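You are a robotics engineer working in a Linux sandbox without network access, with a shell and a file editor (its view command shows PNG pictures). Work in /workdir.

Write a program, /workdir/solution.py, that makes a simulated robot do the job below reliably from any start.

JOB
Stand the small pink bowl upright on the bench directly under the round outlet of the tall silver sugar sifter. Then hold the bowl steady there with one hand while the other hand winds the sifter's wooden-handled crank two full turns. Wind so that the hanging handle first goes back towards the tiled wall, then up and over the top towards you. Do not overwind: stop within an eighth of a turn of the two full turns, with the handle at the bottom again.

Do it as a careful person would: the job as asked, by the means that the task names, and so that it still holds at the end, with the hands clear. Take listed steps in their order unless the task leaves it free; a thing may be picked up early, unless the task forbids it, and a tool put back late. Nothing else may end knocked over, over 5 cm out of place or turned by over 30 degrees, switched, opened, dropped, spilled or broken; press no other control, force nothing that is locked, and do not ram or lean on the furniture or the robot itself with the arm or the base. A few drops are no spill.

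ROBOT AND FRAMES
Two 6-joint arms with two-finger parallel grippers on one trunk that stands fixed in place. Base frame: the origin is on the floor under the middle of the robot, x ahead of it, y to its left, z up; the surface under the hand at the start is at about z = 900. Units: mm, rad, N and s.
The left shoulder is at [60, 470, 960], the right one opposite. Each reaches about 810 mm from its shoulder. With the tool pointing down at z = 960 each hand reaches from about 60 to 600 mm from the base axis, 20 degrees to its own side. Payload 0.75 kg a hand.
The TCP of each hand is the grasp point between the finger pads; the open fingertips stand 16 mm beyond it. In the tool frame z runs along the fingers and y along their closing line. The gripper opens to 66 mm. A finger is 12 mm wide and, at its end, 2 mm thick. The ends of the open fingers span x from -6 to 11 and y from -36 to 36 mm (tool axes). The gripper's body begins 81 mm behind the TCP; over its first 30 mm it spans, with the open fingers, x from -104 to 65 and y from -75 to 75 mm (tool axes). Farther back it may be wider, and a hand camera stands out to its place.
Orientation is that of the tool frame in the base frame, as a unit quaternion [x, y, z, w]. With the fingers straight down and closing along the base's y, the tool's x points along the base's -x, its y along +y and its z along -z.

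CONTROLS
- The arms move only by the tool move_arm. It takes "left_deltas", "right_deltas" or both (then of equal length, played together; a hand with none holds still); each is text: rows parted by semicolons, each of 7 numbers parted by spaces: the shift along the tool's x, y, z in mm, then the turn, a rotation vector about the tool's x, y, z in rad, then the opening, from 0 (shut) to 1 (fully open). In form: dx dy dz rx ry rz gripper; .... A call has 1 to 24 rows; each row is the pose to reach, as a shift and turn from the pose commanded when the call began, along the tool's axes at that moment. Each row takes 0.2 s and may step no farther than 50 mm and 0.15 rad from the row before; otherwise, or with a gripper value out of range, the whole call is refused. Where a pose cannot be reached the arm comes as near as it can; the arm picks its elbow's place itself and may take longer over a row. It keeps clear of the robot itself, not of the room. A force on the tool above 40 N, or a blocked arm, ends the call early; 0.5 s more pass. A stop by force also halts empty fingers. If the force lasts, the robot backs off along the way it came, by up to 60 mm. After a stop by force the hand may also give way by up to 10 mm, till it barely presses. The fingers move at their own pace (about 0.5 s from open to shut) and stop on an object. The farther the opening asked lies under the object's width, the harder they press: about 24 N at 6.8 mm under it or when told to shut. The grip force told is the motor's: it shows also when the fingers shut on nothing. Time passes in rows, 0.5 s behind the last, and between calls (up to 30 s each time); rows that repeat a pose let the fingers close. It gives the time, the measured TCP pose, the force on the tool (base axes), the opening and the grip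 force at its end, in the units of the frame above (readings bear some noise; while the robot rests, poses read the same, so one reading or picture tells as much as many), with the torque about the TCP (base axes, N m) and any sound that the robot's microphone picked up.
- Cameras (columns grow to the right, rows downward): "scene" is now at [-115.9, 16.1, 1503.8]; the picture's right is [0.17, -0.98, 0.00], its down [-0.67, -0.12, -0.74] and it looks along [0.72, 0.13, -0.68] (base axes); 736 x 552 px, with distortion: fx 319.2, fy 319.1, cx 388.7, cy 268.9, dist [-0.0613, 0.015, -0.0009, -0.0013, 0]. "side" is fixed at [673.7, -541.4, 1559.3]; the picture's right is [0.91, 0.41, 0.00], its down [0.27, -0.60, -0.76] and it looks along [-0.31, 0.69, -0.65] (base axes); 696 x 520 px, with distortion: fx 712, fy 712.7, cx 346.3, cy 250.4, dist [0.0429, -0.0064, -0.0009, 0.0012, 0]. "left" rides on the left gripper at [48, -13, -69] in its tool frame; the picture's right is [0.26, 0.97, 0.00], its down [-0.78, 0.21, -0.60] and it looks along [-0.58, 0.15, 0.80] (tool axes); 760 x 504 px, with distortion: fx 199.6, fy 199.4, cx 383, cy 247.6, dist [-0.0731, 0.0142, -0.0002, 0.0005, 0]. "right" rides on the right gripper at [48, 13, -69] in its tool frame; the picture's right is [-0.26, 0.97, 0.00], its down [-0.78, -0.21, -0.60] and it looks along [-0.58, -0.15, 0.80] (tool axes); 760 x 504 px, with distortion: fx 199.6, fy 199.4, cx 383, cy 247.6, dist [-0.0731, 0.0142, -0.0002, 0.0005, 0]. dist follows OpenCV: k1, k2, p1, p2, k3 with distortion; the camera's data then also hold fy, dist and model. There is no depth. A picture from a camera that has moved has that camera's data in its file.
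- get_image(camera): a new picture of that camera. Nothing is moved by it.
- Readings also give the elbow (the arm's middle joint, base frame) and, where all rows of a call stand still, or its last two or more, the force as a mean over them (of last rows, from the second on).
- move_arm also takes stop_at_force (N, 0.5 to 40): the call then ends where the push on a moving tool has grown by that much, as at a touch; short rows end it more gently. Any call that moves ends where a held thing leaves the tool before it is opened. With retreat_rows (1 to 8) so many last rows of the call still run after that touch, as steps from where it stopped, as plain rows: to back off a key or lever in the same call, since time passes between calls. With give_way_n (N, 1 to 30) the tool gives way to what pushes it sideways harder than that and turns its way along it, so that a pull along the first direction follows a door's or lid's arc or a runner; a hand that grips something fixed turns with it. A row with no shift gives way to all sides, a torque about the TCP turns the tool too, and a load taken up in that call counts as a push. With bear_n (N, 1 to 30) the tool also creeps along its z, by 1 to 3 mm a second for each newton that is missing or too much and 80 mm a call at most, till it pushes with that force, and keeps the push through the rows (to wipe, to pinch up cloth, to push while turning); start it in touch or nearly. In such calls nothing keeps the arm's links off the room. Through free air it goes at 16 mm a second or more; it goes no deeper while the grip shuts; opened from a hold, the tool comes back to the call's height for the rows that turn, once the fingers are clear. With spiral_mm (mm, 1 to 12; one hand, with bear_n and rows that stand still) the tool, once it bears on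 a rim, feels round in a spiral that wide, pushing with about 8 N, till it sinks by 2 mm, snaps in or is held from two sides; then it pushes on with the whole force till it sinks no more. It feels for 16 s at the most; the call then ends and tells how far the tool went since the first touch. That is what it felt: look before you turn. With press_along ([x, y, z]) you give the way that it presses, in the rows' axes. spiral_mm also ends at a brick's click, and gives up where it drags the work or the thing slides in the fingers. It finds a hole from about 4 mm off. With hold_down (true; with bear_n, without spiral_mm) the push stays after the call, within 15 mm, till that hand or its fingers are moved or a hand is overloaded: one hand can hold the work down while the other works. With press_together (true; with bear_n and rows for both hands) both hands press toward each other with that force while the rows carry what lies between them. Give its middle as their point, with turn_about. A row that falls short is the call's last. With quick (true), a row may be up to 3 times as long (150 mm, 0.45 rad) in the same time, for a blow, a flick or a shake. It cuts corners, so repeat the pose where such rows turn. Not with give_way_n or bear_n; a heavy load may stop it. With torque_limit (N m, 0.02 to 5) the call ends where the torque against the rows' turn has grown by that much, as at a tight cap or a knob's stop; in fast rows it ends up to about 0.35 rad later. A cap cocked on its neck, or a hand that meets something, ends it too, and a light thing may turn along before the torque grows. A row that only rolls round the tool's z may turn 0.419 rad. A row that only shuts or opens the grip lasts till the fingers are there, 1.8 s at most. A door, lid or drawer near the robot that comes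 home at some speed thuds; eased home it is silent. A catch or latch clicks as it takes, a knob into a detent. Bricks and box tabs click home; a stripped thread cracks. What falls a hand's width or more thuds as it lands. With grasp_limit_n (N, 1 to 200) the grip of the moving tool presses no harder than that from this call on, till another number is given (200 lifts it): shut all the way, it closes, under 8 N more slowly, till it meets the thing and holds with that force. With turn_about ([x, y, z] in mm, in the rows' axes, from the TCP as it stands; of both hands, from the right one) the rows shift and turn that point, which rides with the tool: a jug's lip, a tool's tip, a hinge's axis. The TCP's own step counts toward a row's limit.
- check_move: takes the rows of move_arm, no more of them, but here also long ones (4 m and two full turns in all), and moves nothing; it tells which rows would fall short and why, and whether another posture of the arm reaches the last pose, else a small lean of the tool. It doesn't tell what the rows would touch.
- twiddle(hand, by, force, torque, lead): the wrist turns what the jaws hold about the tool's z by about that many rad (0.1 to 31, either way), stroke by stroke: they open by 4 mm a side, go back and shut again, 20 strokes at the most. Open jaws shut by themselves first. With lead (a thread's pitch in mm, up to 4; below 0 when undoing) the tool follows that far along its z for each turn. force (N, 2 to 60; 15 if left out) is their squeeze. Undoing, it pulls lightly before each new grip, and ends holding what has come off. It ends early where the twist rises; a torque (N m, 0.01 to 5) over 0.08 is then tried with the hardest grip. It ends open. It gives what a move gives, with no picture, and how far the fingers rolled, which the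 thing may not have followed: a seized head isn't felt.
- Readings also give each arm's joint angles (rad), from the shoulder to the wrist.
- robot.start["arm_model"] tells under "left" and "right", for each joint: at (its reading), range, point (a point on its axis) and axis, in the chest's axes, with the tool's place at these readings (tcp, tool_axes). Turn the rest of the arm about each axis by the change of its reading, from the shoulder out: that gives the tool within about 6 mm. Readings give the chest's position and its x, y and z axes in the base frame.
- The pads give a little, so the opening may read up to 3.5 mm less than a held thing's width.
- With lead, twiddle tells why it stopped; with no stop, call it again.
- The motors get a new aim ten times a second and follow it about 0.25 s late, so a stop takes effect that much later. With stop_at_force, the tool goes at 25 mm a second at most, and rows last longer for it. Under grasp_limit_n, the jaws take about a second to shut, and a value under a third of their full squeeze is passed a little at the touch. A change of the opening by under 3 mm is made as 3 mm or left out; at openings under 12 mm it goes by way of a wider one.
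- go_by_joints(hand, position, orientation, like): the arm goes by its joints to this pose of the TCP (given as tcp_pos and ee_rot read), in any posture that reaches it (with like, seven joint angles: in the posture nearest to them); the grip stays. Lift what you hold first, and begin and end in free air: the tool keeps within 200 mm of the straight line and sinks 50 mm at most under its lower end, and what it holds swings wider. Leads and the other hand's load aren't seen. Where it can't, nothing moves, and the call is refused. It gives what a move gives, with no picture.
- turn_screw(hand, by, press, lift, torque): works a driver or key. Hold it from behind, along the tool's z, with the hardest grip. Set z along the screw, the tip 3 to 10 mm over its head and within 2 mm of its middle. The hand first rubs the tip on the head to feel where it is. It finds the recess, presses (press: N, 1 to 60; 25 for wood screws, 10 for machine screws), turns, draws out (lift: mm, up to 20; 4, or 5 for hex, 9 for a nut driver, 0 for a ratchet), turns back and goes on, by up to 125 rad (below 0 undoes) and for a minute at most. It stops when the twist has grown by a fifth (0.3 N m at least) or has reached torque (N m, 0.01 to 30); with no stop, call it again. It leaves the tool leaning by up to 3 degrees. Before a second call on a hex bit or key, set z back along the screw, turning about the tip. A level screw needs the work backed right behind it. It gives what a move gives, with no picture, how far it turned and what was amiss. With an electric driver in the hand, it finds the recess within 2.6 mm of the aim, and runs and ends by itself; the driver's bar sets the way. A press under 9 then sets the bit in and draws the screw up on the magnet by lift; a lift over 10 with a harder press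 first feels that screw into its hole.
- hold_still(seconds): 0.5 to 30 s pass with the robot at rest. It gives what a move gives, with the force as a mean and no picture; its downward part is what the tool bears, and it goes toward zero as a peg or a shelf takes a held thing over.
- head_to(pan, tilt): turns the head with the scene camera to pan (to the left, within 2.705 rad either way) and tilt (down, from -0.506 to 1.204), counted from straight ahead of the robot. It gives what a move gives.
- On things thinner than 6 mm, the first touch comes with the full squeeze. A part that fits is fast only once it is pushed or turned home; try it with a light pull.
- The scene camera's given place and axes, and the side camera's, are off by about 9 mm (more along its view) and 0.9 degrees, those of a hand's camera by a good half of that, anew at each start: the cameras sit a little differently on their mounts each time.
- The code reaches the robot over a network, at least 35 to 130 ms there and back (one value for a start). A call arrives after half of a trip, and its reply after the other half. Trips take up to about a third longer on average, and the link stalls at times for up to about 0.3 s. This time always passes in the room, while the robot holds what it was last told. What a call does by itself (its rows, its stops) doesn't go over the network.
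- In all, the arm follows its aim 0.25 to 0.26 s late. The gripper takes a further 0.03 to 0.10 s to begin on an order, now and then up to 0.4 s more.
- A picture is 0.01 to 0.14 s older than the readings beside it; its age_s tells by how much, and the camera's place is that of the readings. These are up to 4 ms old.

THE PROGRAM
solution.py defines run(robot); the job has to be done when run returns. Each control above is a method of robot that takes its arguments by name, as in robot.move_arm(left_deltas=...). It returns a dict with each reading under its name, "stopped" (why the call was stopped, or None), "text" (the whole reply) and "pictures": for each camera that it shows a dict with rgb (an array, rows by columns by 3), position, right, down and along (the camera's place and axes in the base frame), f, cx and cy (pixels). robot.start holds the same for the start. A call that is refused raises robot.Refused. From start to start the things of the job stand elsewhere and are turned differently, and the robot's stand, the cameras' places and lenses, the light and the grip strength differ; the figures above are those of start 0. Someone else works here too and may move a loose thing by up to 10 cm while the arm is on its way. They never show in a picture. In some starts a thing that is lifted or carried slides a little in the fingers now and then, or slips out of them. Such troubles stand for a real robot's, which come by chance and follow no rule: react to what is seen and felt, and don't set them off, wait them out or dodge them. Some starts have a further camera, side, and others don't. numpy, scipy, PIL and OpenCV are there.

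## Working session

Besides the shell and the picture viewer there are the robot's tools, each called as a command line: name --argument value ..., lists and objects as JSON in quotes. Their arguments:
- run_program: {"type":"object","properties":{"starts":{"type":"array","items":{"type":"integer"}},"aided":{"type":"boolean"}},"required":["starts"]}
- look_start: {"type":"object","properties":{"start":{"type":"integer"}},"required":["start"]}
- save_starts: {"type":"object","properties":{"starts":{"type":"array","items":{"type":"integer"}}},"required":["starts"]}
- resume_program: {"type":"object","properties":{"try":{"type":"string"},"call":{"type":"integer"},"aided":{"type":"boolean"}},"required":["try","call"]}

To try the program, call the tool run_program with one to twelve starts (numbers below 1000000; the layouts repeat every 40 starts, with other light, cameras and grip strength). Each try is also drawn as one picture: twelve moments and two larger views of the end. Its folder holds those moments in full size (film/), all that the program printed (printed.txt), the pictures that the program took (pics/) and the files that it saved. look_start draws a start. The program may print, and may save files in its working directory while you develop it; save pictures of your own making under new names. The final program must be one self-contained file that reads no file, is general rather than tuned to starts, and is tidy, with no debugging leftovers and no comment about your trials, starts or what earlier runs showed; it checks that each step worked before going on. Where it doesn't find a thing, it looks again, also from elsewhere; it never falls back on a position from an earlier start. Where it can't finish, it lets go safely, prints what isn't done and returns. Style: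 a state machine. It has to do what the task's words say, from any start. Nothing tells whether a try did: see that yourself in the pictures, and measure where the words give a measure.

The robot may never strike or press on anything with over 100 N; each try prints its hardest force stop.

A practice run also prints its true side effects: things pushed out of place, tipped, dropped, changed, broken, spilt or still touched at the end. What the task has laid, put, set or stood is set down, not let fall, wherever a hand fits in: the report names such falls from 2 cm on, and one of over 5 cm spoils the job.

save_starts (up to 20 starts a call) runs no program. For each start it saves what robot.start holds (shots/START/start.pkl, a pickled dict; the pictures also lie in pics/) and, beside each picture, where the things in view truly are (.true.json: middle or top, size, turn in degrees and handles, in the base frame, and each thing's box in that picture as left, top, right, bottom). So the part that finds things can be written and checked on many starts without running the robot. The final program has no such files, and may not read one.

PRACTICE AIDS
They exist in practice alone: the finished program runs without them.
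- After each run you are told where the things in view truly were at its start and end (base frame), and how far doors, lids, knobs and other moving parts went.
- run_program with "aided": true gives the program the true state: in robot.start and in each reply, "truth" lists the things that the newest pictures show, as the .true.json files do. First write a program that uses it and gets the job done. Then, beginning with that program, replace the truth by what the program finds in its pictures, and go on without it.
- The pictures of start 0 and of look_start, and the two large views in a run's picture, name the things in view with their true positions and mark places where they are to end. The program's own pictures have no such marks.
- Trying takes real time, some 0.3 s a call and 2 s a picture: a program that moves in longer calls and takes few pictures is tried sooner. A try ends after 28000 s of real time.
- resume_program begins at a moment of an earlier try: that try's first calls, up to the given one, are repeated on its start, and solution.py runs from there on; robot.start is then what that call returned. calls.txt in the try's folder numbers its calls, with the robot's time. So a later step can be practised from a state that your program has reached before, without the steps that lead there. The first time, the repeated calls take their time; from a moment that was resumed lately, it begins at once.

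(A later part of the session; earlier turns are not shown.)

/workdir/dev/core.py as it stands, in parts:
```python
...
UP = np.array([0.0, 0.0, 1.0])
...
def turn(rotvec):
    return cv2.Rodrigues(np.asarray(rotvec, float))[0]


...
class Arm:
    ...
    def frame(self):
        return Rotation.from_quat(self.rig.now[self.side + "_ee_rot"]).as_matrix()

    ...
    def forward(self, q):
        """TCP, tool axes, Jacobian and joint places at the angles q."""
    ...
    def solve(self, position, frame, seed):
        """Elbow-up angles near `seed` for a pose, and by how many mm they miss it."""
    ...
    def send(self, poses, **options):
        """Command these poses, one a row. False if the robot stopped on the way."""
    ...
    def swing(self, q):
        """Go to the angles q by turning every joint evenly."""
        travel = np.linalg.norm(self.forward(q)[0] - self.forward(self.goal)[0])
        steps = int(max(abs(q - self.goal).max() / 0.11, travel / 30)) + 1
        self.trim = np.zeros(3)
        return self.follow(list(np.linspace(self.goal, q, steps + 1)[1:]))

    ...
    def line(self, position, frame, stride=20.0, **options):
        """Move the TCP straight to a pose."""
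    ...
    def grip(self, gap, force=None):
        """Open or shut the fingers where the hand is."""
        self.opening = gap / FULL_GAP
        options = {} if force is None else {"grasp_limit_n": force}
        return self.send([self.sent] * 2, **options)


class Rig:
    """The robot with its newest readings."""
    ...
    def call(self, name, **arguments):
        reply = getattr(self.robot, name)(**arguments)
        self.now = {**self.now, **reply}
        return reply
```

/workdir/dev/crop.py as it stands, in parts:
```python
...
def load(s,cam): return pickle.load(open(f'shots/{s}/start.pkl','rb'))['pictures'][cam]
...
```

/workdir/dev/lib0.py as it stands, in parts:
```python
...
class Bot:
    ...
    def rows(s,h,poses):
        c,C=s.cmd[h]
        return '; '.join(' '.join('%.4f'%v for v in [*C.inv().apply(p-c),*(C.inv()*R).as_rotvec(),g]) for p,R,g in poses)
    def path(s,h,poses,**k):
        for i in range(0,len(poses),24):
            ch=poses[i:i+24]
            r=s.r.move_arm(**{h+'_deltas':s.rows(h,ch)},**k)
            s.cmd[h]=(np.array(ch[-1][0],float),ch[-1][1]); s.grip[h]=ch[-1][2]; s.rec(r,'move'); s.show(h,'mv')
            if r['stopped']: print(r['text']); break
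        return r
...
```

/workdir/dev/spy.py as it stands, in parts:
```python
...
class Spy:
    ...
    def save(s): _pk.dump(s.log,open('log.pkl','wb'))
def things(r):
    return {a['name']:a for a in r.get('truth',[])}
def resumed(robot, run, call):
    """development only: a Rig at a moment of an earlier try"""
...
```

```bash
cd /workdir && cat > dev/lag.py <<'E'
import pickle,sys,numpy as np
exec(open('/workdir/dev/core.py').read())
np.set_printoptions(precision=1,suppress=True,linewidth=220)
class Fake:
    def __init__(s,st): s.start=st
def lags(run,side='right',a=0,b=10**9):
    log=pickle.load(open(run+'/log.pkl','rb'))
    rig=Rig(Fake(log[0][2])); arm=getattr(rig,side); s=side; out=[]
    for i,(n,k,d) in enumerate(log):
        q0=arm.angles
        rig.now={**rig.now,**d}; meas=(arm.position,arm.frame)
        if n=='start': sent=meas; continue
        elif n=='go_by_joints' and k['hand']==s: sent=(np.array(k['position']),Rotation.from_quat(k['orientation']).as_matrix())
        elif n=='move_arm' and k.get(s+'_deltas'):
            v=np.array(k[s+'_deltas'].split(';')[-1].split(),float)
            sent=meas if d.get('stopped') else (sent[0]+sent[1]@v[:3],sent[1]@turn(v[3:6]))
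        else: continue
        if not a<=i<=b: continue
        q=arm.angles; qc,m=arm.solve(*sent,q); qm,_=arm.solve(*meas,q)
        J=arm.forward(q)[2].copy(); J[:3]/=1000
        w=np.r_[rig.now[s+'_force'],rig.now[s+'_ft_torque']]
        out.append((i,q,(qc-qm)*1000,-J.T@w,(q-q0)*1000,d.get('stopped'),w))
    return out
if __name__=='__main__':
    for i,q,l,t,dq,st,w in lags(sys.argv[1],sys.argv[2],*map(int,sys.argv[3:])):
        print(i,'q',q*100,'lag',l,'tau',t,'moved',np.round(dq),'S' if st else '')
E
python dev/lag.py runs/009_start5 right 0 100; head -8 runs/009_start5/printed.txt
```

```text
2 q [104.2  20.8 110.    0.  184.8 104.2] lag [ -0.3 -21.   -5.7   0.1   0.5   0.7] tau [ 0.2 -1.4 -1.4 -0.  -0.2  0. ] moved [ 0.  0.  0. -2.  0.  0.] 
5 q [ 36.7 -30.7 243.3 -28.4 -59.3 179.8] lag [  0.1 -21.6   0.4   6.7 -12.5  -7.5] tau [-0.2 -2.4  1.7 -0.1 -0.5 -0.1] moved [ -675.  -515.  1333.  -284. -2441.   756.] 
38 q [ 70.2  15.2 210.   25.7 -63.4 141.4] lag [  5.3  -2.4 -16.3  12.    1.1 -14.8] tau [ 1.2  1.7 -2.5 -0.4  0.4  0. ] moved [ 337.  461. -336.  541.  -35. -385.] 
40 q [ 67.7  37.7 186.4  22.9 -62.3 142.9] lag [ -1.1  -2.  -19.4  -0.8   3.4  -2.1] tau [-0.5  2.5 -1.8 -0.1  0.6 -0.1] moved [ -25.  225. -236.  -28.   11.   15.] 
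42 q [ 66.5  52.9 160.7  24.3 -51.7 140.8] lag [ -5.9  -5.5 -13.7 -12.5  -1.5   5.9] tau [-0.2  1.7 -2.5 -0.   0.3  0.1] moved [ -12.  152. -257.   14.  106.  -21.] 
44 q [ 66.1  53.1 160.4  23.2 -51.5 141.5] lag [ -3.   -5.5 -11.7   0.9  -5.4  -3.3] tau [-0.7  1.8 -2.3 -0.1  0.3 -0.1] moved [ -4.   2.  -3. -11.   2.   7.] 
46 q [ 60.9  62.3 142.1  14.1 -44.2 145.7] lag [ -9.4 -16.9 -23.2  11.4  -8.6  -4.2] tau [-1.3 -0.3 -4.7  0.1 -0.4  0. ] moved [ -52.   92. -183.  -91.   73.   42.] 
47 q [ 57.4  69.8 125.7   7.3 -42.8 145.7] lag [ -6.5 -30.  -30.9  -2.1 -21.3  11.5] tau [-1.4 -4.1 -6.3  0.1 -1.1  0.1] moved [ -35.   75. -164.  -68.   14.    0.] 
49 q [ 55.3  73.8 114.7   0.  -45.4 145.7] lag [  2.  -44.2 -33.3  10.7 -28.5  -1.6] tau [-0.2 -5.4 -5.3  0.  -1.8  0.1] moved [ -21.   40. -110.  -73.  -26.    0.] 
50 q [ 54.8  73.8 109.4  -1.  -45.9 144. ] lag [  15.8 -117.2  -22.9   -1.   -12.8    5.3] tau [  1.6 -19.5  -9.2  -0.2  -4.9   0.1] moved [ -5.   0. -53. -10.  -5. -17.] 
52 q [ 54.6  73.8 109.4  -2.4 -45.9 145.2] lag [  1.6 -32.5  -7.2  14.6  -4.6 -12.9] tau [-0.7 -2.4 -0.6 -0.  -0.5 -0. ] moved [ -2.   0.   0. -14.   0.  12.] 
53 q [ 54.6  73.8 109.3  -2.6 -45.9 145.4] lag [ -0.2 -50.5 -16.3   2.9 -14.4  -3.1] tau [-0.1 -5.2 -4.  -0.1 -1.5 -0.1] moved [ 0.  0. -1. -2.  0.  2.] 
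54 q [ 54.6  73.8 108.9  -2.8 -46.3 144.7] lag [ -0.2 -68.  -22.9   0.7 -20.1   7.9] tau [-0.1 -9.5 -5.8  0.1 -2.8  0.1] moved [ 0.  0. -4. -2. -4. -7.] 
55 q [ 54.6  73.8 108.2  -2.6 -48.5 143.1] lag [  1.4 -86.9 -28.8  -1.6  -9.8  15.1] tau [  0.2 -13.2  -6.8   0.2  -3.9   0.2] moved [  0.   0.  -7.   2. -22. -16.] 
56 q [ 54.5  73.8 107.3  -3.3 -51.5 142.9] lag [   5.2 -107.5  -32.6    4.2  -11.1    3. ] tau [  0.6 -18.6  -8.7   0.1  -5.5   0.2] moved [ -1.   0.  -9.  -7. -30.  -2.] 
57 q [ 54.6  73.8 106.1  -4.5 -55.7 141.9] lag [0. 0. 0. 0. 0. 0.] tau [ 0.3 -1.  -1.4  0.1  0.2  0.1] moved [  1.   0. -12. -12. -42. -10.] S
58 q [ 54.6  73.8 106.5  -4.4 -58.5 140. ] lag [0. 0. 0. 0. 0. 0.] tau [0.4 1.4 0.6 0.  0.5 0.2] moved [  0.   0.   4.   1. -28. -19.] S
59 q [ 54.6  73.7 106.8  -4.7 -60.7 138.9] lag [0. 0. 0. 0. 0. 0.] tau [-0.1  0.4  0.1  0.2  0.3  0.2] moved [  0.  -1.   3.  -3. -22. -11.] S
61 q [ 54.6  73.5 106.8  -4.5 -60.6 138.9] lag [ -0.6 -29.5  -8.7   0.7  -4.2  -1.4] tau [-0.1 -7.  -2.8  0.  -1.8  0. ] moved [ 0. -2.  0.  2.  1.  0.] 
62 q [ 54.6  73.3 106.8  -4.5 -60.4 139.5] lag [ -1.4 -27.7  -6.7  -2.6  -5.3  -2.7] tau [-0.3 -6.9 -3.   0.1 -1.7  0.1] moved [ 0. -2.  0.  0.  2.  6.] 
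63 q [ 54.6  73.  106.8  -4.5 -60.4 139.8] lag [ -1.1 -27.8  -7.5   1.7  -6.3  -3.6] tau [-0.5 -6.3 -2.8  0.2 -1.5  0.1] moved [ 0. -3.  0.  0.  0.  3.] 
64 q [ 54.5  72.6 106.6  -5.4 -59.9 140.8] lag [  4.9 -44.7 -14.4   8.  -18.8  -9.2] tau [ 0.  -8.9 -6.   0.  -2.5 -0. ] moved [-1. -4. -2. -9.  5. 10.] 
65 q [ 54.6  72.6 105.1  -5.4 -59.9 141. ] lag [  7.1 -65.5  -7.3  -5.7 -22.3   0.4] tau [  1.2 -12.4  -7.2   0.1  -3.3   0.1] moved [  1.   0. -15.   0.   0.   2.] 
66 q [ 55.2  72.6 103.   -5.6 -60.6 141.2] lag [ 10.1 -81.4  -9.   -6.6 -24.4   0.2] tau [  1.6 -15.6  -8.3  -0.2  -4.9  -0. ] moved [  6.   0. -21.  -2.  -7.   2.] 
67 q [ 56.   72.6 100.5  -5.9 -61.1 141.5] lag [ 12.7 -87.3  -7.4  -5.6 -29.2  -3.5] tau [  2.3 -17.6  -9.1  -0.2  -5.5   0. ] moved [  8.   0. -25.  -3.  -5.   3.] 
68 q [ 57.1  72.4  98.4  -6.8 -62.7 141.4] lag [ 15.1 -92.  -10.3  -0.7 -21.1  -1. ] tau [  2.3 -18.9  -9.7  -0.2  -6.    0.1] moved [ 11.  -2. -21.  -9. -16.  -1.] 
69 q [ 58.6  72.4  96.2  -8.2 -63.9 141.9] lag [ 17.8 -93.3 -12.   -1.  -28.4  -4.3] tau [  2.1 -20.3 -10.5  -0.2  -6.5  -0. ] moved [ 15.   0. -22. -14. -12.   5.] 
70 q [ 59.   72.4  95.6  -9.1 -64.8 142.1] lag [ 35.9 -93.8 -26.  -11.2 -33.7  -1.6] tau [  5.8 -18.9 -12.3  -0.5  -4.7   0.2] moved [ 4.  0. -6. -9. -9.  2.] 
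71 q [ 59.   72.4  95.6  -9.3 -64.9 142.2] lag [ 40.9 -91.1 -31.2 -18.3 -41.4  -0.7] tau [  6.3 -19.3 -13.4  -1.   -4.   -0.1] moved [ 0.  0.  0. -2. -1.  1.] 
72 q [ 59.   72.4  95.6  -9.4 -64.9 142.2] lag [ 40.9 -91.5 -30.7 -19.3 -41.    1.9] tau [  6.7 -19.8 -13.6  -1.   -4.2  -0. ] moved [ 0.  0.  0. -1.  0.  0.] 
[ 684.2  -88.1 1103.4] [ 658.3  -90.7 1201.3] [ 54.8  73.8 109.4  -1.2 -45.9 144.2]
F  0 th 90.9 [ 684.2  -87.9 1103.1] f [5.5, 4.6, -2.3] tq [0.2, -0.19, -0.12] 20.4 dq [ -2.   0.   0. -12.   0.  10.]
F  4 th 90.7 [ 684.2  -88.  1103.2] f [-3.5, -1.9, -7.7] tq [-0.01, 0.16, -0.09] 20.4 dq [ 0.  0. -1. -2.  0.  2.]
F  8 th 90.8 [ 684.   -88.  1106.2] f [3.6, 2.6, -11.7] tq [-0.26, 0.18, -0.13] 20.3 dq [ 0.  0. -4. -2. -4. -7.]
F 12 th 92.8 [ 683.5  -88.7 1114. ] f [13.5, 8.2, -14.2] tq [-0.35, 0.21, -0.13] 20.2 dq [  0.   0.  -7.   2. -22. -16.]
F 16 th 98.0 [ 682.4  -88.9 1124.3] f [25.4, 14.9, -18.5] tq [-0.28, 0.17, -0.15] 20.4 dq [ -1.   0.  -9.  -7. -30.  -2.]
   STOP call 57 stopped in row 3 (right hand): the arm was blocked (hand on something outside); the commanded pose is now the measured one
F 20 th 104.8 [ 679.4  -88.7 1137.8] f [-6.0, -4.2, -3.6] tq [0.09, -0.37, 0.04] 20.1 dq [  1.   0. -12. -12. -42. -10.]
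```

```bash
cd /workdir && cat > dev/e5.py <<'E'
def run(robot):
    spy,rig=resumed(robot,'008_start5',51)
    try: job(rig)
    finally: spy.save()
def job(rig):
    R=rig.right
    def crank():
        return things(rig.call('get_image',camera='right')).get('sugar sifter crank',{}).get('now')
    def lead(q,l,n=3):
        q0=R.angles; qc=q+np.array(l)/1000; R.send([R.forward(qc)[:2]]*n)
        print(l,'moved',np.round((R.angles-q0)*1000),'lag',np.round((qc-R.angles)*1000),'f',rig.now['right_force'],'tq',rig.now['right_ft_torque'],R.position)
    q=R.angles
    lead(q,[0,-25,-5,0,-7,0]); R.grip(40); R.grip(40)
    q=R.angles
    for s in (40,55,70,85,100,115,130): lead(q,[0,-s,-5,0,-7,0])
    print('crank',crank())
    q=R.angles; lead(q,[0,-25,-5,0,-7,0]); R.grip(66); R.goal=R.angles
    R.line(R.position-R.frame[:,2]*90,R.frame); q2=R.goal.copy(); q2[0]-=0.3; R.swing(q2); q2=np.array([q2[0],0.738,1.094,0,-0.459,1.44]); R.swing(q2)
    q=R.angles; print('free',q*100)
    for s in (30,40,55,70,85,100,115,130): lead(q,[0,-s,-5,0,-7,0])
E
cat dev/core.py dev/spy.py dev/e5.py > solution.py
```

```text
(no output)
```

resume_program --try "008_start5" --call 51 --aided true

```text
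start 5: the program ran to its end; ended at 79 s after 24 calls; force stops 3, the hardest at 40 N; side effects: pink bowl is still touched; picture: runs/010_start5/film.png
truly, at the start (base frame, mm): small bowl middle [491.0, 74.0, 928.0], turned -132.0 degrees; sugar sifter stand top [590.0, 20.0, 900.0], turned 180.0 degrees; sugar sifter crank middle [590.0, -65.0, 1033.0], turned to 0.0 degrees (shut 0.0, open 360.0); plum pastry middle [369.0, 210.0, 915.0]; egg wash bowl middle [390.0, -200.0, 920.0], turned 180.0 degrees; chilled pie in its tin middle [512.0, -200.0, 915.0], turned 180.0 degrees; poppy seed mill crank middle [590.0, 345.0, 1033.0], turned to 0.0 degrees (shut 0.0, open 360.0)
truly, at the end (base frame, mm): small bowl middle [598.0, 17.0, 934.0], turned -115.0 degrees; sugar sifter stand top [590.0, 20.0, 900.0], turned 180.0 degrees; sugar sifter crank middle [657.0, -65.0, 1101.0], turned to 91.2 degrees (shut 0.0, open 360.0); chilled pie in its tin middle [512.0, -200.0, 915.0], turned 180.0 degrees; glazing brush middle [685.0, -210.0, 906.0], turned -90.0 degrees; plum pastry middle [369.0, 210.0, 915.0]; dough ball middle [710.0, -380.0, 919.0]; poppy seed mill crank middle [590.0, 345.0, 1033.0], turned to 0.0 degrees (shut 0.0, open 360.0); egg wash bowl middle [390.0, -200.0, 920.0], turned 180.0 degrees; dough ball middle [710.0, -500.0, 920.0]; baking tray middle [740.0, -500.0, 908.0], turned -90.0 degrees; small steel bowl middle [590.0, 430.0, 930.0], turned 180.0 degrees; rolling pin middle [530.0, -500.0, 928.0], turned -90.0 degrees; dough ball middle [710.0, -620.0, 919.0]
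truly, parts that move: sugar sifter crank turns from 0 (shut) to 360 (open) degrees: 0 at the start, 0 to 91.2 on the way, 91.2 at the end; poppy seed mill crank turns from 0 (shut) to 360 (open) degrees: 0 at the start, 0 to 0 on the way, 0 at the end
.43, -0.04] [ 682.   -89.8 1113.1]
   STOP call 59 stopped in row 3 (right hand): the force on the tool passed its limit at 40 N (the readings are from after the stop); the commanded pose is now the me
[0, -100, -5, 0, -7, 0] moved [0. 0. 0. 0. 0. 0.] lag [  1. -85. -11.   9.  -7.  -7.] f [7.8, 4.6, 0.2] tq [0.05, -0.34, 0.05] [ 681.9  -89.7 1113. ]
   STOP call 60 stopped in row 3 (right hand): the force on the tool passed its limit at 40 N (the readings are from after the stop); the commanded pose is now the me
[0, -115, -5, 0, -7, 0] moved [ 0. -6.  8.  2. -4.  0.] lag [  1. -94. -19.   7.  -3.  -7.] f [7.2, 2.8, -0.3] tq [0.1, -0.44, 0.0] [ 681.   -90.3 1112.5]
   STOP call 61 stopped in row 3 (right hand): the force on the tool passed its limit at 40 N (the readings are from after the stop); the commanded pose is now the me
[0, -130, -5, 0, -7, 0] moved [ 0. -1.  2.  1. -1. -2.] lag [   1. -108.  -21.    6.   -2.   -5.] f [7.4, 4.5, 0.0] tq [0.11, -0.47, 0.05] [ 680.7  -90.6 1112.8]
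crank 90.5
[0, -25, -5, 0, -7, 0] moved [0. 0. 0. 0. 0. 0.] lag [  0. -25.  -5.   0.  -7.   0.] f [1.8, 2.2, -7.0] tq [0.2, -0.12, -0.04] [ 680.8  -90.7 1112.8]
free [ 23.9  70.5 110.    0.2 -47.1 144.9]
[0, -30, -5, 0, -7, 0] moved [ 0. -9.  0. -2. -4.  8.] lag [  0. -21.  -5.   2.  -3.  -8.] f [23.4, 6.4, -1.7] tq [0.02, 0.34, -0.02] [ 763.5 -299.  1133.9]
[0, -40, -5, 0, -7, 0] moved [-2. -7.  0. -9.  0.  7.] lag [  2. -24.  -5.  11.  -3. -15.] f [17.1, 5.1, -3.2] tq [0.04, 0.14, -0.04] [ 762.3 -299.4 1139.2]
[0, -55, -5, 0, -7, 0] moved [  0. -12.   0.  19.   0. -12.] lag [  2. -27.  -5.  -8.  -3.  -3.] f [12.5, 2.1, -4.0] tq [-0.18, 0.42, 0.07] [ 760.8 -301.6 1147.4]
[0, -70, -5, 0, -7, 0] moved [  0. -16.   0.   0.   0.   0.] lag [  2. -26.  -5.  -8.  -3.  -3.] f [9.7, 3.0, -4.3] tq [-0.01, 0.49, 0.0] [ 757.9 -302.6 1158.9]
[0, -85, -5, 0, -7, 0] moved [  0. -15.   0.   0.   0.   0.] lag [  2. -26.  -5.  -8.  -3.  -3.] f [12.5, 3.7, -4.5] tq [0.08, 0.01, -0.02] [ 754.6 -303.1 1170.6]
[0, -100, -5, 0, -7, 0] moved [  0. -19.   0.  -1.  -1.   0.] lag [  2. -22.  -5.  -7.  -2.  -3.] f [26.6, 6.8, -0.1] tq [-0.05, 0.43, 0.04] [ 750.8 -304.3 1183.9]
[0, -115, -5, 0, -7, 0] moved [  0. -14.   0.   0.   0.   0.] lag [  2. -23.  -5.  -7.  -2.  -3.] f [18.2, 4.1, -1.7] tq [0.02, 0.06, -0.08] [ 747.8 -305.1 1194.2]
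[0, -130, -5, 0, -7, 0] moved [  0. -14.   0.   0.   0.   0.] lag [  2. -24.  -5.  -7.  -2.  -3.] f [12.5, 3.1, -2.7] tq [0.06, 0.05, -0.02] [ 744.3 -305.8 1204. ]
```

```bash
cd /workdir && cat runs/010_start5/printed.txt
```

```text
[0, -25, -5, 0, -7, 0] moved [ 0.  0.  0. -5.  0.  5.] lag [  0. -25.  -5.   5.  -7.  -5.] f [7.0, 5.4, 0.7] tq [0.06, 0.05, -0.1] [ 683.8  -88.  1103.2]
[0, -40, -5, 0, -7, 0] moved [-1.  0.  0. -4.  0.  7.] lag [  1. -40.  -5.   4.  -7.  -7.] f [8.2, 7.0, -2.9] tq [0.01, 0.1, -0.09] [ 684.1  -88.5 1103.2]
[0, -55, -5, 0, -7, 0] moved [ 0. -5.  0. -2. -2.  0.] lag [  1. -50.  -5.   6.  -5.  -7.] f [24.4, 15.6, -1.5] tq [-0.09, 0.33, -0.03] [ 683.5  -88.7 1107.3]
[0, -70, -5, 0, -7, 0] moved [ 0. -9.  4. -1. -3.  0.] lag [  1. -56.  -9.   7.  -2.  -7.] f [25.6, 15.8, -1.5] tq [-0.28, 0.4, -0.01] [ 682.2  -89.6 1112.8]
[0, -85, -5, 0, -7, 0] moved [ 0. -1.  2. -2.  5.  0.] lag [  1. -70. -11.   9.  -7.  -7.] f [26.0, 16.9, -8.4] tq [0.32, -0.43, -0.04] [ 682.   -89.8 1113.1]
   STOP call 59 stopped in row 3 (right hand): the force on the tool passed its limit at 40 N (the readings are from after the stop); the commanded pose is now the me
[0, -100, -5, 0, -7, 0] moved [0. 0. 0. 0. 0. 0.] lag [  1. -85. -11.   9.  -7.  -7.] f [7.8, 4.6, 0.2] tq [0.05, -0.34, 0.05] [ 681.9  -89.7 1113. ]
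   STOP call 60 stopped in row 3 (right hand): the force on the tool passed its limit at 40 N (the readings are from after the stop); the commanded pose is now the me
[0, -115, -5, 0, -7, 0] moved [ 0. -6.  8.  2. -4.  0.] lag [  1. -94. -19.   7.  -3.  -7.] f [7.2, 2.8, -0.3] tq [0.1, -0.44, 0.0] [ 681.   -90.3 1112.5]
   STOP call 61 stopped in row 3 (right hand): the force on the tool passed its limit at 40 N (the readings are from after the stop); the commanded pose is now the me
[0, -130, -5, 0, -7, 0] moved [ 0. -1.  2.  1. -1. -2.] lag [   1. -108.  -21.    6.   -2.   -5.] f [7.4, 4.5, 0.0] tq [0.11, -0.47, 0.05] [ 680.7  -90.6 1112.8]
crank 90.5
[0, -25, -5, 0, -7, 0] moved [0. 0. 0. 0. 0. 0.] lag [  0. -25.  -5.   0.  -7.   0.] f [1.8, 2.2, -7.0] tq [0.2, -0.12, -0.04] [ 680.8  -90.7 1112.8]
free [ 23.9  70.5 110.    0.2 -47.1 144.9]
[0, -30, -5, 0, -7, 0] moved [ 0. -9.  0. -2. -4.  8.] lag [  0. -21.  -5.   2.  -3.  -8.] f [23.4, 6.4, -1.7] tq [0.02, 0.34, -0.02] [ 763.5 -299.  1133.9]
[0, -40, -5, 0, -7, 0] moved [-2. -7.  0. -9.  0.  7.] lag [  2. -24.  -5.  11.  -3. -15.] f [17.1, 5.1, -3.2] tq [0.04, 0.14, -0.04] [ 762.3 -299.4 1139.2]
[0, -55, -5, 0, -7, 0] moved [  0. -12.   0.  19.   0. -12.] lag [  2. -27.  -5.  -8.  -3.  -3.] f [12.5, 2.1, -4.0] tq [-0.18, 0.42, 0.07] [ 760.8 -301.6 1147.4]
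[0, -70, -5, 0, -7, 0] moved [  0. -16.   0.   0.   0.   0.] lag [  2. -26.  -5.  -8.  -3.  -3.] f [9.7, 3.0, -4.3] tq [-0.01, 0.49, 0.0] [ 757.9 -302.6 1158.9]
[0, -85, -5, 0, -7, 0] moved [  0. -15.   0.   0.   0.   0.] lag [  2. -26.  -5.  -8.  -3.  -3.] f [12.5, 3.7, -4.5] tq [0.08, 0.01, -0.02] [ 754.6 -303.1 1170.6]
[0, -100, -5, 0, -7, 0] moved [  0. -19.   0.  -1.  -1.   0.] lag [  2. -22.  -5.  -7.  -2.  -3.] f [26.6, 6.8, -0.1] tq [-0.05, 0.43, 0.04] [ 750.8 -304.3 1183.9]
[0, -115, -5, 0, -7, 0] moved [  0. -14.   0.   0.   0.   0.] lag [  2. -23.  -5.  -7.  -2.  -3.] f [18.2, 4.1, -1.7] tq [0.02, 0.06, -0.08] [ 747.8 -305.1 1194.2]
[0, -130, -5, 0, -7, 0] moved [  0. -14.   0.   0.   0.   0.] lag [  2. -24.  -5.  -7.  -2.  -3.] f [12.5, 3.1, -2.7] tq [0.06, 0.05, -0.02] [ 744.3 -305.8 1204. ]
```

```bash
cd /workdir && ls runs/*/log.pkl; python dev/lag.py runs/010_start5 right 50 100; python dev/lag.py runs/008_start5 left 0 45; python - <<'E'
import pickle
for r in ['005_start12','006_start12']:
    try:
        log=pickle.load(open('/workdir/runs/%s/log.pkl'%r,'rb')); print(r,len(log),type(log[0]),[type(x) for x in log[0]] )
    except Exception as e: print(r,e)
E
```

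```text
runs/003_start5/log.pkl
runs/004_start5/log.pkl
runs/005_start12/log.pkl
runs/005_start24/log.pkl
runs/005_start37/log.pkl
runs/005_start52/log.pkl
runs/006_start12/log.pkl
runs/006_start24/log.pkl
runs/006_start37/log.pkl
runs/007_start5/log.pkl
runs/008_start5/log.pkl
runs/009_start5/log.pkl
runs/010_start5/log.pkl
50 q [ 54.8  73.8 109.4  -1.  -45.9 144. ] lag [  15.8 -117.2  -22.9   -1.   -12.8    5.3] tau [  1.6 -19.5  -9.2  -0.2  -4.9   0.1] moved [ -5.   0. -53. -10.  -5. -17.] 
52 q [ 54.8  73.8 109.4  -1.7 -45.9 144.7] lag [ -0.1 -24.1  -7.8   2.2  -5.8  -1. ] tau [-0.6 -0.8  0.7 -0.  -0.2 -0.1] moved [ 0.  0.  0. -7.  0.  7.] 
53 q [ 54.6  73.8 109.4  -2.4 -45.9 145.4] lag [  2.  -24.   -7.7  15.4  -6.2 -13.7] tau [-0.8 -0.5  0.4  0.  -0.4 -0.1] moved [-2.  0.  0. -7.  0.  7.] 
54 q [ 54.6  73.8 109.4  -2.4 -45.9 145.4] lag [  2.  -24.   -7.7  15.4  -6.2 -13.7] tau [-0.4 -1.   0.  -0.  -0.6 -0.1] moved [0. 0. 0. 0. 0. 0.] 
55 q [ 54.5  73.8 109.4  -2.8 -45.9 146.1] lag [  0.2 -38.9  -7.8   2.3  -6.4  -7. ] tau [-1.2 -3.7 -1.1  0.1 -1.1 -0. ] moved [-1.  0.  0. -4.  0.  7.] 
56 q [ 54.5  73.3 109.4  -3.  -46.1 146.1] lag [  0.7 -50.   -6.3   8.2  -3.5  -9.1] tau [-0.4 -5.7 -0.  -0.1 -1.8 -0.1] moved [ 0. -5.  0. -2. -2.  0.] 
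57 q [ 54.5  72.4 109.8  -3.1 -46.4 146.1] lag [  0.4 -56.   -9.6   4.5  -0.9  -5.3] tau [-0.1 -6.2 -0.2  0.  -2.   0. ] moved [ 0. -9.  4. -1. -3.  0.] 
58 q [ 54.5  72.3 110.   -3.3 -45.9 146.1] lag [  0.6 -67.7 -11.2   5.1  -7.6  -3.1] tau [ -0.6 -10.3  -2.5   0.   -2.4  -0. ] moved [ 0. -1.  2. -2.  5.  0.] 
59 q [ 54.5  72.3 110.   -3.3 -45.9 146.1] lag [0. 0. 0. 0. 0. 0.] tau [ 0.1 -0.9  0.7  0.1 -0.   0.1] moved [0. 0. 0. 0. 0. 0.] S
60 q [ 54.5  71.7 110.8  -3.1 -46.3 146.1] lag [0. 0. 0. 0. 0. 0.] tau [ 1.  -1.   0.5  0.   0.   0.1] moved [ 0. -6.  8.  2. -4.  0.] S
61 q [ 54.5  71.6 111.   -3.  -46.4 145.9] lag [0. 0. 0. 0. 0. 0.] tau [-0.  -0.9  0.8  0.2  0.1  0.1] moved [ 0. -1.  2.  1. -1. -2.] S
63 q [ 54.5  71.6 111.   -3.  -46.4 145.9] lag [  0.2 -24.7  -6.6   2.1  -4.2  -3.7] tau [-0.6 -5.3 -3.1 -0.  -1.3 -0.1] moved [0. 0. 0. 0. 0. 0.] 
64 q [ 54.5  71.6 111.   -3.  -46.4 145.9] lag [  0.2 -24.7  -6.6   2.1  -4.2  -3.7] tau [-0.2 -5.4 -3.2 -0.1 -1.5 -0.1] moved [0. 0. 0. 0. 0. 0.] 
65 q [ 54.1  43.1 163.5  -3.1 -73.8 145.7] lag [ -2.2 -24.3  13.2   3.   -9.2   0.4] tau [ 0.5 -5.3  0.4 -0.1 -2.   0. ] moved [  -4. -285.  525.   -1. -274.   -2.] 
66 q [ 24.3  42.4 165.3  -2.1 -74.9 145.6] lag [ -3.7 -17.   -4.1  -6.9   2.4   0. ] tau [-0.2 -4.8 -1.9 -0.  -1.5 -0.1] moved [-298.   -7.   18.   10.  -11.   -1.] 
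67 q [ 23.9  70.5 110.    0.2 -47.1 144.9] lag [  0.5  23.3 -23.2  -0.1  13.8  -8.8] tau [ 0.1  3.6 -0.9  0.   1.3  0. ] moved [  -4.  281. -553.   23.  278.   -7.] 
68 q [ 23.9  69.6 110.    0.  -47.5 145.7] lag [  0.3 -20.   -7.9   1.7  -2.3  -8.5] tau [-0.5 -5.8 -0.7 -0.  -1.9 -0.1] moved [ 0. -9.  0. -2. -4.  8.] 
69 q [ 23.7  68.9 110.   -0.9 -47.5 146.4] lag [  1.6 -22.2  -7.7  10.8  -4.6 -14.5] tau [-0.6 -5.6 -1.4  0.  -1.6 -0.1] moved [-2. -7.  0. -9.  0.  7.] 
70 q [ 23.7  67.7 110.    1.  -47.5 145.2] lag [  1.3 -27.   -6.8 -11.1  -2.4   1.8] tau [ 0.6 -5.7 -2.3  0.  -1.9  0.1] moved [  0. -12.   0.  19.   0. -12.] 
71 q [ 23.7  66.1 110.    1.  -47.5 145.2] lag [  1.8 -25.9  -6.6 -10.4  -3.4  -0. ] tau [-0.5 -5.6 -2.6 -0.  -1.9 -0.1] moved [  0. -16.   0.   0.   0.   0.] 
72 q [ 23.7  64.6 110.    1.  -47.5 145.2] lag [  1.3 -25.1  -6.4 -10.9  -1.9  -0.2] tau [-0.5 -5.9 -2.3 -0.  -1.6 -0.1] moved [  0. -15.   0.   0.   0.   0.] 
73 q [ 23.7  62.7 110.    0.9 -47.6 145.2] lag [  2.1 -21.9  -5.8  -7.9  -1.5  -1.7] tau [-0.3 -6.7 -0.9 -0.  -2.2 -0.1] moved [  0. -19.   0.  -1.  -1.   0.] 
74 q [ 23.7  61.3 110.    0.9 -47.6 145.2] lag [  2.2 -23.6  -4.1  -8.2  -1.2  -2.6] tau [ 0.3 -5.6 -1.3 -0.1 -1.6 -0. ] moved [  0. -14.   0.   0.   0.   0.] 
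75 q [ 23.7  59.9 110.    0.9 -47.6 145.2] lag [  1.9 -23.6  -5.9  -9.2  -0.8  -3. ] tau [-0.  -5.1 -1.7 -0.1 -1.4 -0.1] moved [  0. -14.   0.   0.   0.   0.] 
1 q [104.   17.6 114.1   0.2 183.4 103.8] lag [ -0.4 -20.1  -8.9  -0.7  -0.2  -1.7] tau [ 0.  -0.5 -0.6  0.1 -0.2 -0.1] moved [0. 0. 0. 2. 0. 0.] 
3 q [  76.6  -28.4  170.7   -6.5  129.9 -158.8] lag [ -3.6 -26.8   1.6   0.9  -5.6  -6.2] tau [-0.5  0.5  4.6 -0.2  2.6 -0.1] moved [ -274.  -460.   566.   -67.  -535. -2626.] 
4 q [  63.4  -49.6  196.5   -9.1  105.4 -280.1] lag [  2.4 -20.1   1.   -4.2  -5.4   2.2] tau [-0.5  0.4  4.4 -0.2  2.3 -0.1] moved [ -132.  -212.   258.   -26.  -245. -1213.] 
10 q [  73.7   15.7  165.3  -21.1   57.2 -269.3] lag [  2.2   1.5 -21.4  -0.2  -6.8  -1.5] tau [ 1.  -0.6 -4.5 -0.1 -2.9 -0.1] moved [ 103.  653. -314. -120. -480.  110.] 
13 q [  71.4   32.5  156.4  -20.8   49.2 -270.5] lag [ -4.3  -3.7 -13.9   0.3 -11.2  -2.6] tau [-0.5 -0.5 -4.6 -0.2 -2.8  0. ] moved [-23. 168. -89.   3. -80. -12.] 
15 q [  71.2   37.4  164.6  -27.9   35.1 -262.3] lag [-0.8  1.6 -2.2 -6.2  1.2  0.4] tau [-0.3  4.6  4.3 -0.1  1.3 -0.2] moved [  -2.   49.   82.  -71. -141.   82.] 
16 q [  71.2   37.5  164.6  -28.3   34.7 -261.6] lag [-0.5  3.9  0.3 -6.4 -0.9 -2.7] tau [ 0.   4.4  2.6 -0.1  0.4 -0.1] moved [ 0.  1.  0. -4. -4.  7.] 
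17 q [  71.4   37.7  164.6  -29.1   34.6 -260.4] lag [ 2.3  3.7  4.2 -6.8 -3.8 -6. ] tau [ 0.4  4.4  3.2 -0.1  0.9 -0.2] moved [ 2.  2.  0. -8. -1. 12.] 
18 q [  71.4   38.   165.1  -28.1   34.2 -262.1] lag [ -4.3   1.5   4.  -14.2  -5.3   7. ] tau [-1.   4.2  3.7 -0.   1.1 -0.1] moved [  0.   3.   5.  10.  -4. -17.] 
21 q [  71.2   38.   165.6  -29.1   33.2 -260.6] lag [-3.1  2.  -1.  -8.8  5.1 -1.8] tau [-0.5  3.4  0.9 -0.1  0.2 -0. ] moved [ -2.   0.   5. -10. -10.  15.] 
24 q [  70.7   37.5  162.8  -25.1   38.4 -266.2] lag [ -1.1 -50.7 -12.9  -6.4  -2.1   6.9] tau [-0.5 -6.6 -4.5 -0.2 -1.1  0.1] moved [ -5.  -5. -28.  40.  52. -56.] 
26 q [  69.6   49.7  142.9  -25.8   45.4 -264.2] lag [  3.1  -3.6 -20.2 -12.5   9.8  14.2] tau [ 0.5 -0.1 -4.2 -0.1 -2.2  0.1] moved [ -11.  122. -199.   -7.   70.   20.] 
27 q [  70.5   49.7  141.4  -26.9   47.5 -263. ] lag [  6.1 -47.6 -12.3  -6.7  -0.5  11.8] tau [ 0.7 -4.1 -2.9 -0.1 -1.   0. ] moved [  9.   0. -15. -11.  21.  12.] 
30 q [  68.2   75.6   96.7  -17.5   65.1 -274.5] lag [ -2.3  -2.9 -23.    0.4   4.8   0.4] tau [ 0.4 -1.3 -5.4 -0.1 -3.7  0. ] moved [ -23.  259. -447.   94.  176. -115.] 
33 q [  67.7   75.9   98.1  -18.    62.1 -273.7] lag [ 2.3  1.6  2.  -1.1 -2.5 -1.5] tau [ 0.4  7.1  5.8  0.1  2.1 -0.1] moved [ -5.   3.  14.  -5. -30.   8.] 
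005_start12 2 <class 'tuple'> [<class 'str'>, <class 'dict'>, <class 'dict'>]
006_start12 75 <class 'tuple'> [<class 'str'>, <class 'dict'>, <class 'dict'>]
```

```bash
cd /workdir && cat > dev/fitw.py <<'E'
import sys; sys.path.insert(0,'/workdir/dev')
from lag import *
from scipy.optimize import least_squares
log=pickle.load(open('runs/008_start5/log.pkl','rb')); rig=Rig(Fake(log[0][2]))
def grav(arm,q):
    tcp,_,J,P=arm.forward(q); W=np.zeros(6)
    for last,kg,place in ((1,0.8,(P[1]+P[2])/2),(2,1.1,(P[2]+P[4])/2),(4,1.1,0.6*P[4]+0.4*tcp)):
        W[:last+1]+=(np.cross(place-P,UP*kg*9.81e-3)*J[3:].T).sum(1)[:last+1]
    return W
D=[]; seen=set()
for run,side in [('008_start5','right'),('008_start5','left'),('009_start5','right'),('010_start5','right')]:
    stopped=False; arm=getattr(rig,side)
    for i,q,l,t,dq,st,w in lags('runs/'+run,side):
        if st: stopped=True; continue
        if run=='008_start5' and i>52: continue
        if run!='008_start5' and i<52: continue
        J=arm.forward(q)[2].copy(); J[:3]/=1000
        D.append((run,i,J,l/1000,grav(arm,q),w,stopped))
print(len(D))
def pred(x,d):
    _,_,J,l,G,w,st=d; K=np.exp(x[:6]); sag=x[6:9]; s=np.array([0,sag[0],sag[1],0,sag[2],0])/1000
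    tau=K*(l-(0 if st else s*G))
    Lm=np.diag(np.r_[[np.exp(x[9])]*3,[np.exp(x[10])]*3]**2)
    return -np.linalg.solve(J@J.T+Lm,J@tau)
def res(x): return np.concatenate([(pred(x,d)-d[5])/np.array([3,3,1.5,.15,.15,.15]) for d in D])
x0=np.r_[np.log([180,200,220,20,60,20]),2.5,1.3,5,np.log(0.02),np.log(1)]
r=least_squares(res,x0,loss='soft_l1'); x=r.x
np.set_printoptions(precision=2)
print('K',np.exp(x[:6]),'sag',x[6:9],'lam',np.exp(x[9:]),np.sqrt(np.mean(res(x)**2)))
np.set_printoptions(precision=1)
for d in D[::2]: print(d[0],d[1],d[5][:3],pred(x,d)[:3],d[5][3:]*10,pred(x,d)[3:]*10)
E
python dev/fitw.py
```

```text
62
K [4.30e+09 1.91e+01 6.15e-02 1.81e+04 7.03e+10 3.06e+10] sag [-3.63  1.22  2.95] lam [ 4457.91 78471.25] 2.900611044468792
008_start5 2 [-0.5 -2.  -4.8] [ 0.1  0.3 -0. ] [ 2.6 -0.1  0.1] [ 0. -0.  0.]
008_start5 38 [-10.3 -10.4   0. ] [ 0.8 -0.8  2.4] [ 1.9 -3.9 -0.3] [ 0.8  0.  -0.2]
008_start5 42 [-14.8 -10.3   0.5] [-0.4  0.6  0.6] [ 1.4 -3.7 -0.4] [-0.2 -0.2  0. ]
008_start5 46 [-21.7 -12.1  -3.5] [-1.2  1.5 -4.3] [ 2.3 -4.4 -0.9] [-0.2  0.7  0.1]
008_start5 49 [-9.8 -5.3 -8.7] [  2.3   1.1 -18.2] [-2.6  2.6 -2.9] [-1.5  2.6 -0. ]
008_start5 1 [-0.5  0.8 -1.6] [-0.1  0.1  0. ] [ 0.4 -0.4  0.6] [0.  0.  0.1]
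008_start5 4 [ 8.3 -7.5  8. ] [-1.6  1.6 -1.6] [1.7 4.  0.7] [ 0.3  0.3 -0. ]
008_start5 13 [-13.1   9.3  -0.9] [-3.2  3.7 -4.5] [3.3 3.  0.9] [0.7 0.8 0.3]
008_start5 16 [-1.2  0.8  8.5] [ 0.2 -0.4  0.4] [1.9 5.1 0.9] [-0.1 -0.   0.1]
008_start5 18 [ 1.3 -3.6  8.1] [-1.3  1.3 -1.7] [3.1 4.2 1. ] [ 0.5  0.1 -0.2]
008_start5 24 [ -0.3  -0.7 -12.1] [-0.2  0.1 -0.2] [-2.1 -3.1 -0.9] [ 0.2 -0.1 -0.2]
008_start5 27 [ 0.2  1.2 -6.6] [0.8 0.1 0.5] [0.1 0.  0. ] [ 0.3 -0.3 -0.4]
008_start5 33 [ 7.2 -4.6 11. ] [-0.   0.6 -0.4] [ 1.8  5.9 -0.5] [0.  0.1 0.1]
009_start5 53 [-3.5 -1.9 -7.7] [ 1.5  0.7 -8.3] [-0.1  1.6 -0.9] [-0.6  1.2 -0. ]
009_start5 55 [ 13.5   8.2 -14.2] [ 1.2  0.3 -5. ] [-3.5  2.1 -1.3] [-1.1  0.3 -0.2]
009_start5 61 [11.8  7.6 -6.6] [ 0.9  0.6 -2.8] [ 2.4 -3.5 -1. ] [-0.2  0.4  0. ]
009_start5 63 [ 8.   5.7 -6.7] [ 1.4  0.9 -4.1] [ 1.5 -4.3 -0.1] [-0.2  0.7  0. ]
009_start5 65 [  8.2   3.1 -14.9] [  6.1   1.6 -14.6] [-0.8 -1.6  0.5] [-1.4  2.2 -0.2]
009_start5 67 [ 22.4  10.6 -16.2] [  9.2   2.3 -18.5] [-2.9  3.7 -0.4] [-1.7  2.9 -0.2]
009_start5 69 [ 26.7  14.7 -17.1] [ 10.7   2.2 -17.3] [-2.3  3.7  0. ] [-1.7  2.8 -0.3]
009_start5 71 [ -2.6 -12.1 -31. ] [ 17.3   1.4 -25. ] [ 5.  -2.8 -2.4] [-2.6  3.9 -0.7]
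010_start5 52 [7.  5.4 0.7] [ 0.4  0.2 -2.3] [ 0.6  0.5 -1. ] [-0.2  0.3  0. ]
010_start5 54 [5.  3.8 0.4] [ 0.6 -0.1 -2.6] [-1.7  4.  -0.5] [0.3 0.7 0.1]
010_start5 56 [24.4 15.6 -1.5] [ 0.2 -0.  -0.7] [-0.9  3.3 -0.3] [0.3 0.3 0.1]
010_start5 58 [26.  16.9 -8.4] [ 0.7  0.2 -3.5] [ 3.2 -4.3 -0.4] [-0.2  0.6  0. ]
010_start5 64 [ 2.4  1.8 -6.7] [ 0.6  0.2 -2.9] [ 1.   0.9 -0.4] [-0.1  0.5  0. ]
010_start5 66 [ 7.5  2.2 -5.6] [-0.5  0.4  1.6] [ 0.5  1.  -0.2] [ 0.1 -0.3  0. ]
010_start5 68 [23.4  6.4 -1.7] [ 0.4  0.  -1.6] [ 0.2  3.4 -0.2] [0.3 0.4 0.1]
010_start5 70 [12.5  2.1 -4. ] [ 0.5 -0.1 -1.6] [-1.8  4.2  0.7] [-0.1  0.2 -0. ]
010_start5 72 [12.5  3.7 -4.5] [ 0.4 -0.1 -1.3] [ 0.8  0.1 -0.2] [-0.   0.2 -0. ]
010_start5 74 [18.2  4.1 -1.7] [ 0.3 -0.3 -0.8] [ 0.2  0.6 -0.8] [0.1 0.2 0. ]
```

```bash
cd /workdir && ls runs/009_start5/pics runs/010_start5/pics | tr '\n' ' '; python - <<'E'
import cv2,numpy as np,glob
P='/workdir/runs/008_start5/pics/'
fs=[P+n+'_right.png' for n in ['048','050','053','057','060','064','067','071','074','106']]+sorted(glob.glob('/workdir/runs/009_start5/pics/*right.png'))[-2:]
ims=[]
for f in fs:
    im=cv2.imread(f).astype('float32').sum(2)
    M=cv2.getRotationMatrix2D((372,190),-14.5,4); M[:,2]+=np.array([140,260])-np.array([372,190])
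    r=cv2.warpAffine(im,M,(300,420),flags=cv2.INTER_CUBIC)
    r=cv2.GaussianBlur(r,(0,0),sigmaX=1.5,sigmaY=14); b=cv2.GaussianBlur(r,(0,0),sigmaX=7,sigmaY=1)
    ims.append((128+4000*(r/b-1)).clip(0,255).astype('uint8'))
cv2.imwrite('/tmp/a.png',np.vstack([np.hstack(ims[:6]),np.hstack(ims[6:])]))
E
```

```text
runs/009_start5/pics: 059_right.json 059_right.png 070_right.json 070_right.png 085_right.json 085_right.png  runs/010_start5/pics: 060_right.json 060_right.png 073_right.json 073_right.png 
```

View /tmp/a.png

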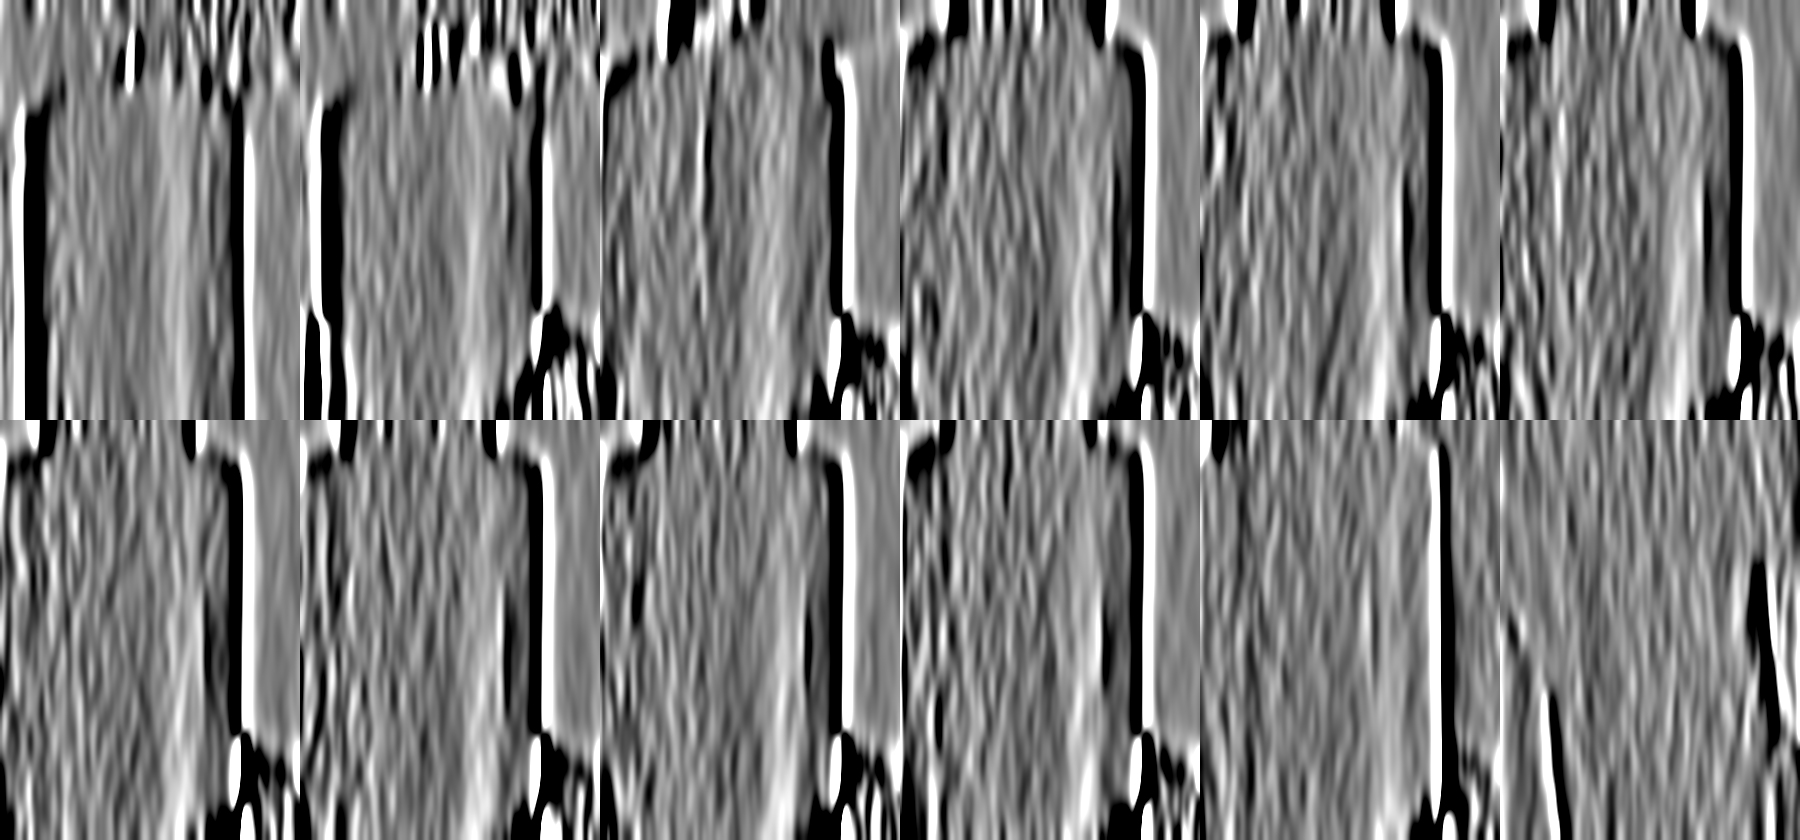

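```bash
cd /workdir && python - <<'E'
import pickle,numpy as np
np.set_printoptions(precision=1,suppress=True,linewidth=200)
for run in ['006_start12','006_start24']:
    log=pickle.load(open('runs/%s/log.pkl'%run,'rb')); q0=None; rows=[]
    for i,(n,k,d) in enumerate(log):
        if 'right_force' not in d: continue
        q=np.array(d['right_joint angles'])[[0,1,3,4,5,6]]; p=np.array(d['right_tcp_pos'])-[60,-470,960]; f=np.array(d['right_force']); u=p/np.linalg.norm(p)
        if q0 is not None: rows.append((i,np.linalg.norm(p),q[2],(q-q0)[[1,2,4]]*1000,f@u,np.linalg.norm(f-u*(f@u)),np.linalg.norm(d['right_ft_torque']),d.get('stopped')))
        q0=q
    print(run)
    for r in rows:
        if abs(r[4])>18: print('%d reach %.0f el %.2f'%r[:3],np.round(r[3]),'radial %.1f perp %.1f T %.2f'%r[4:7],r[7])
E
```

```text
006_start12
006_start24
```

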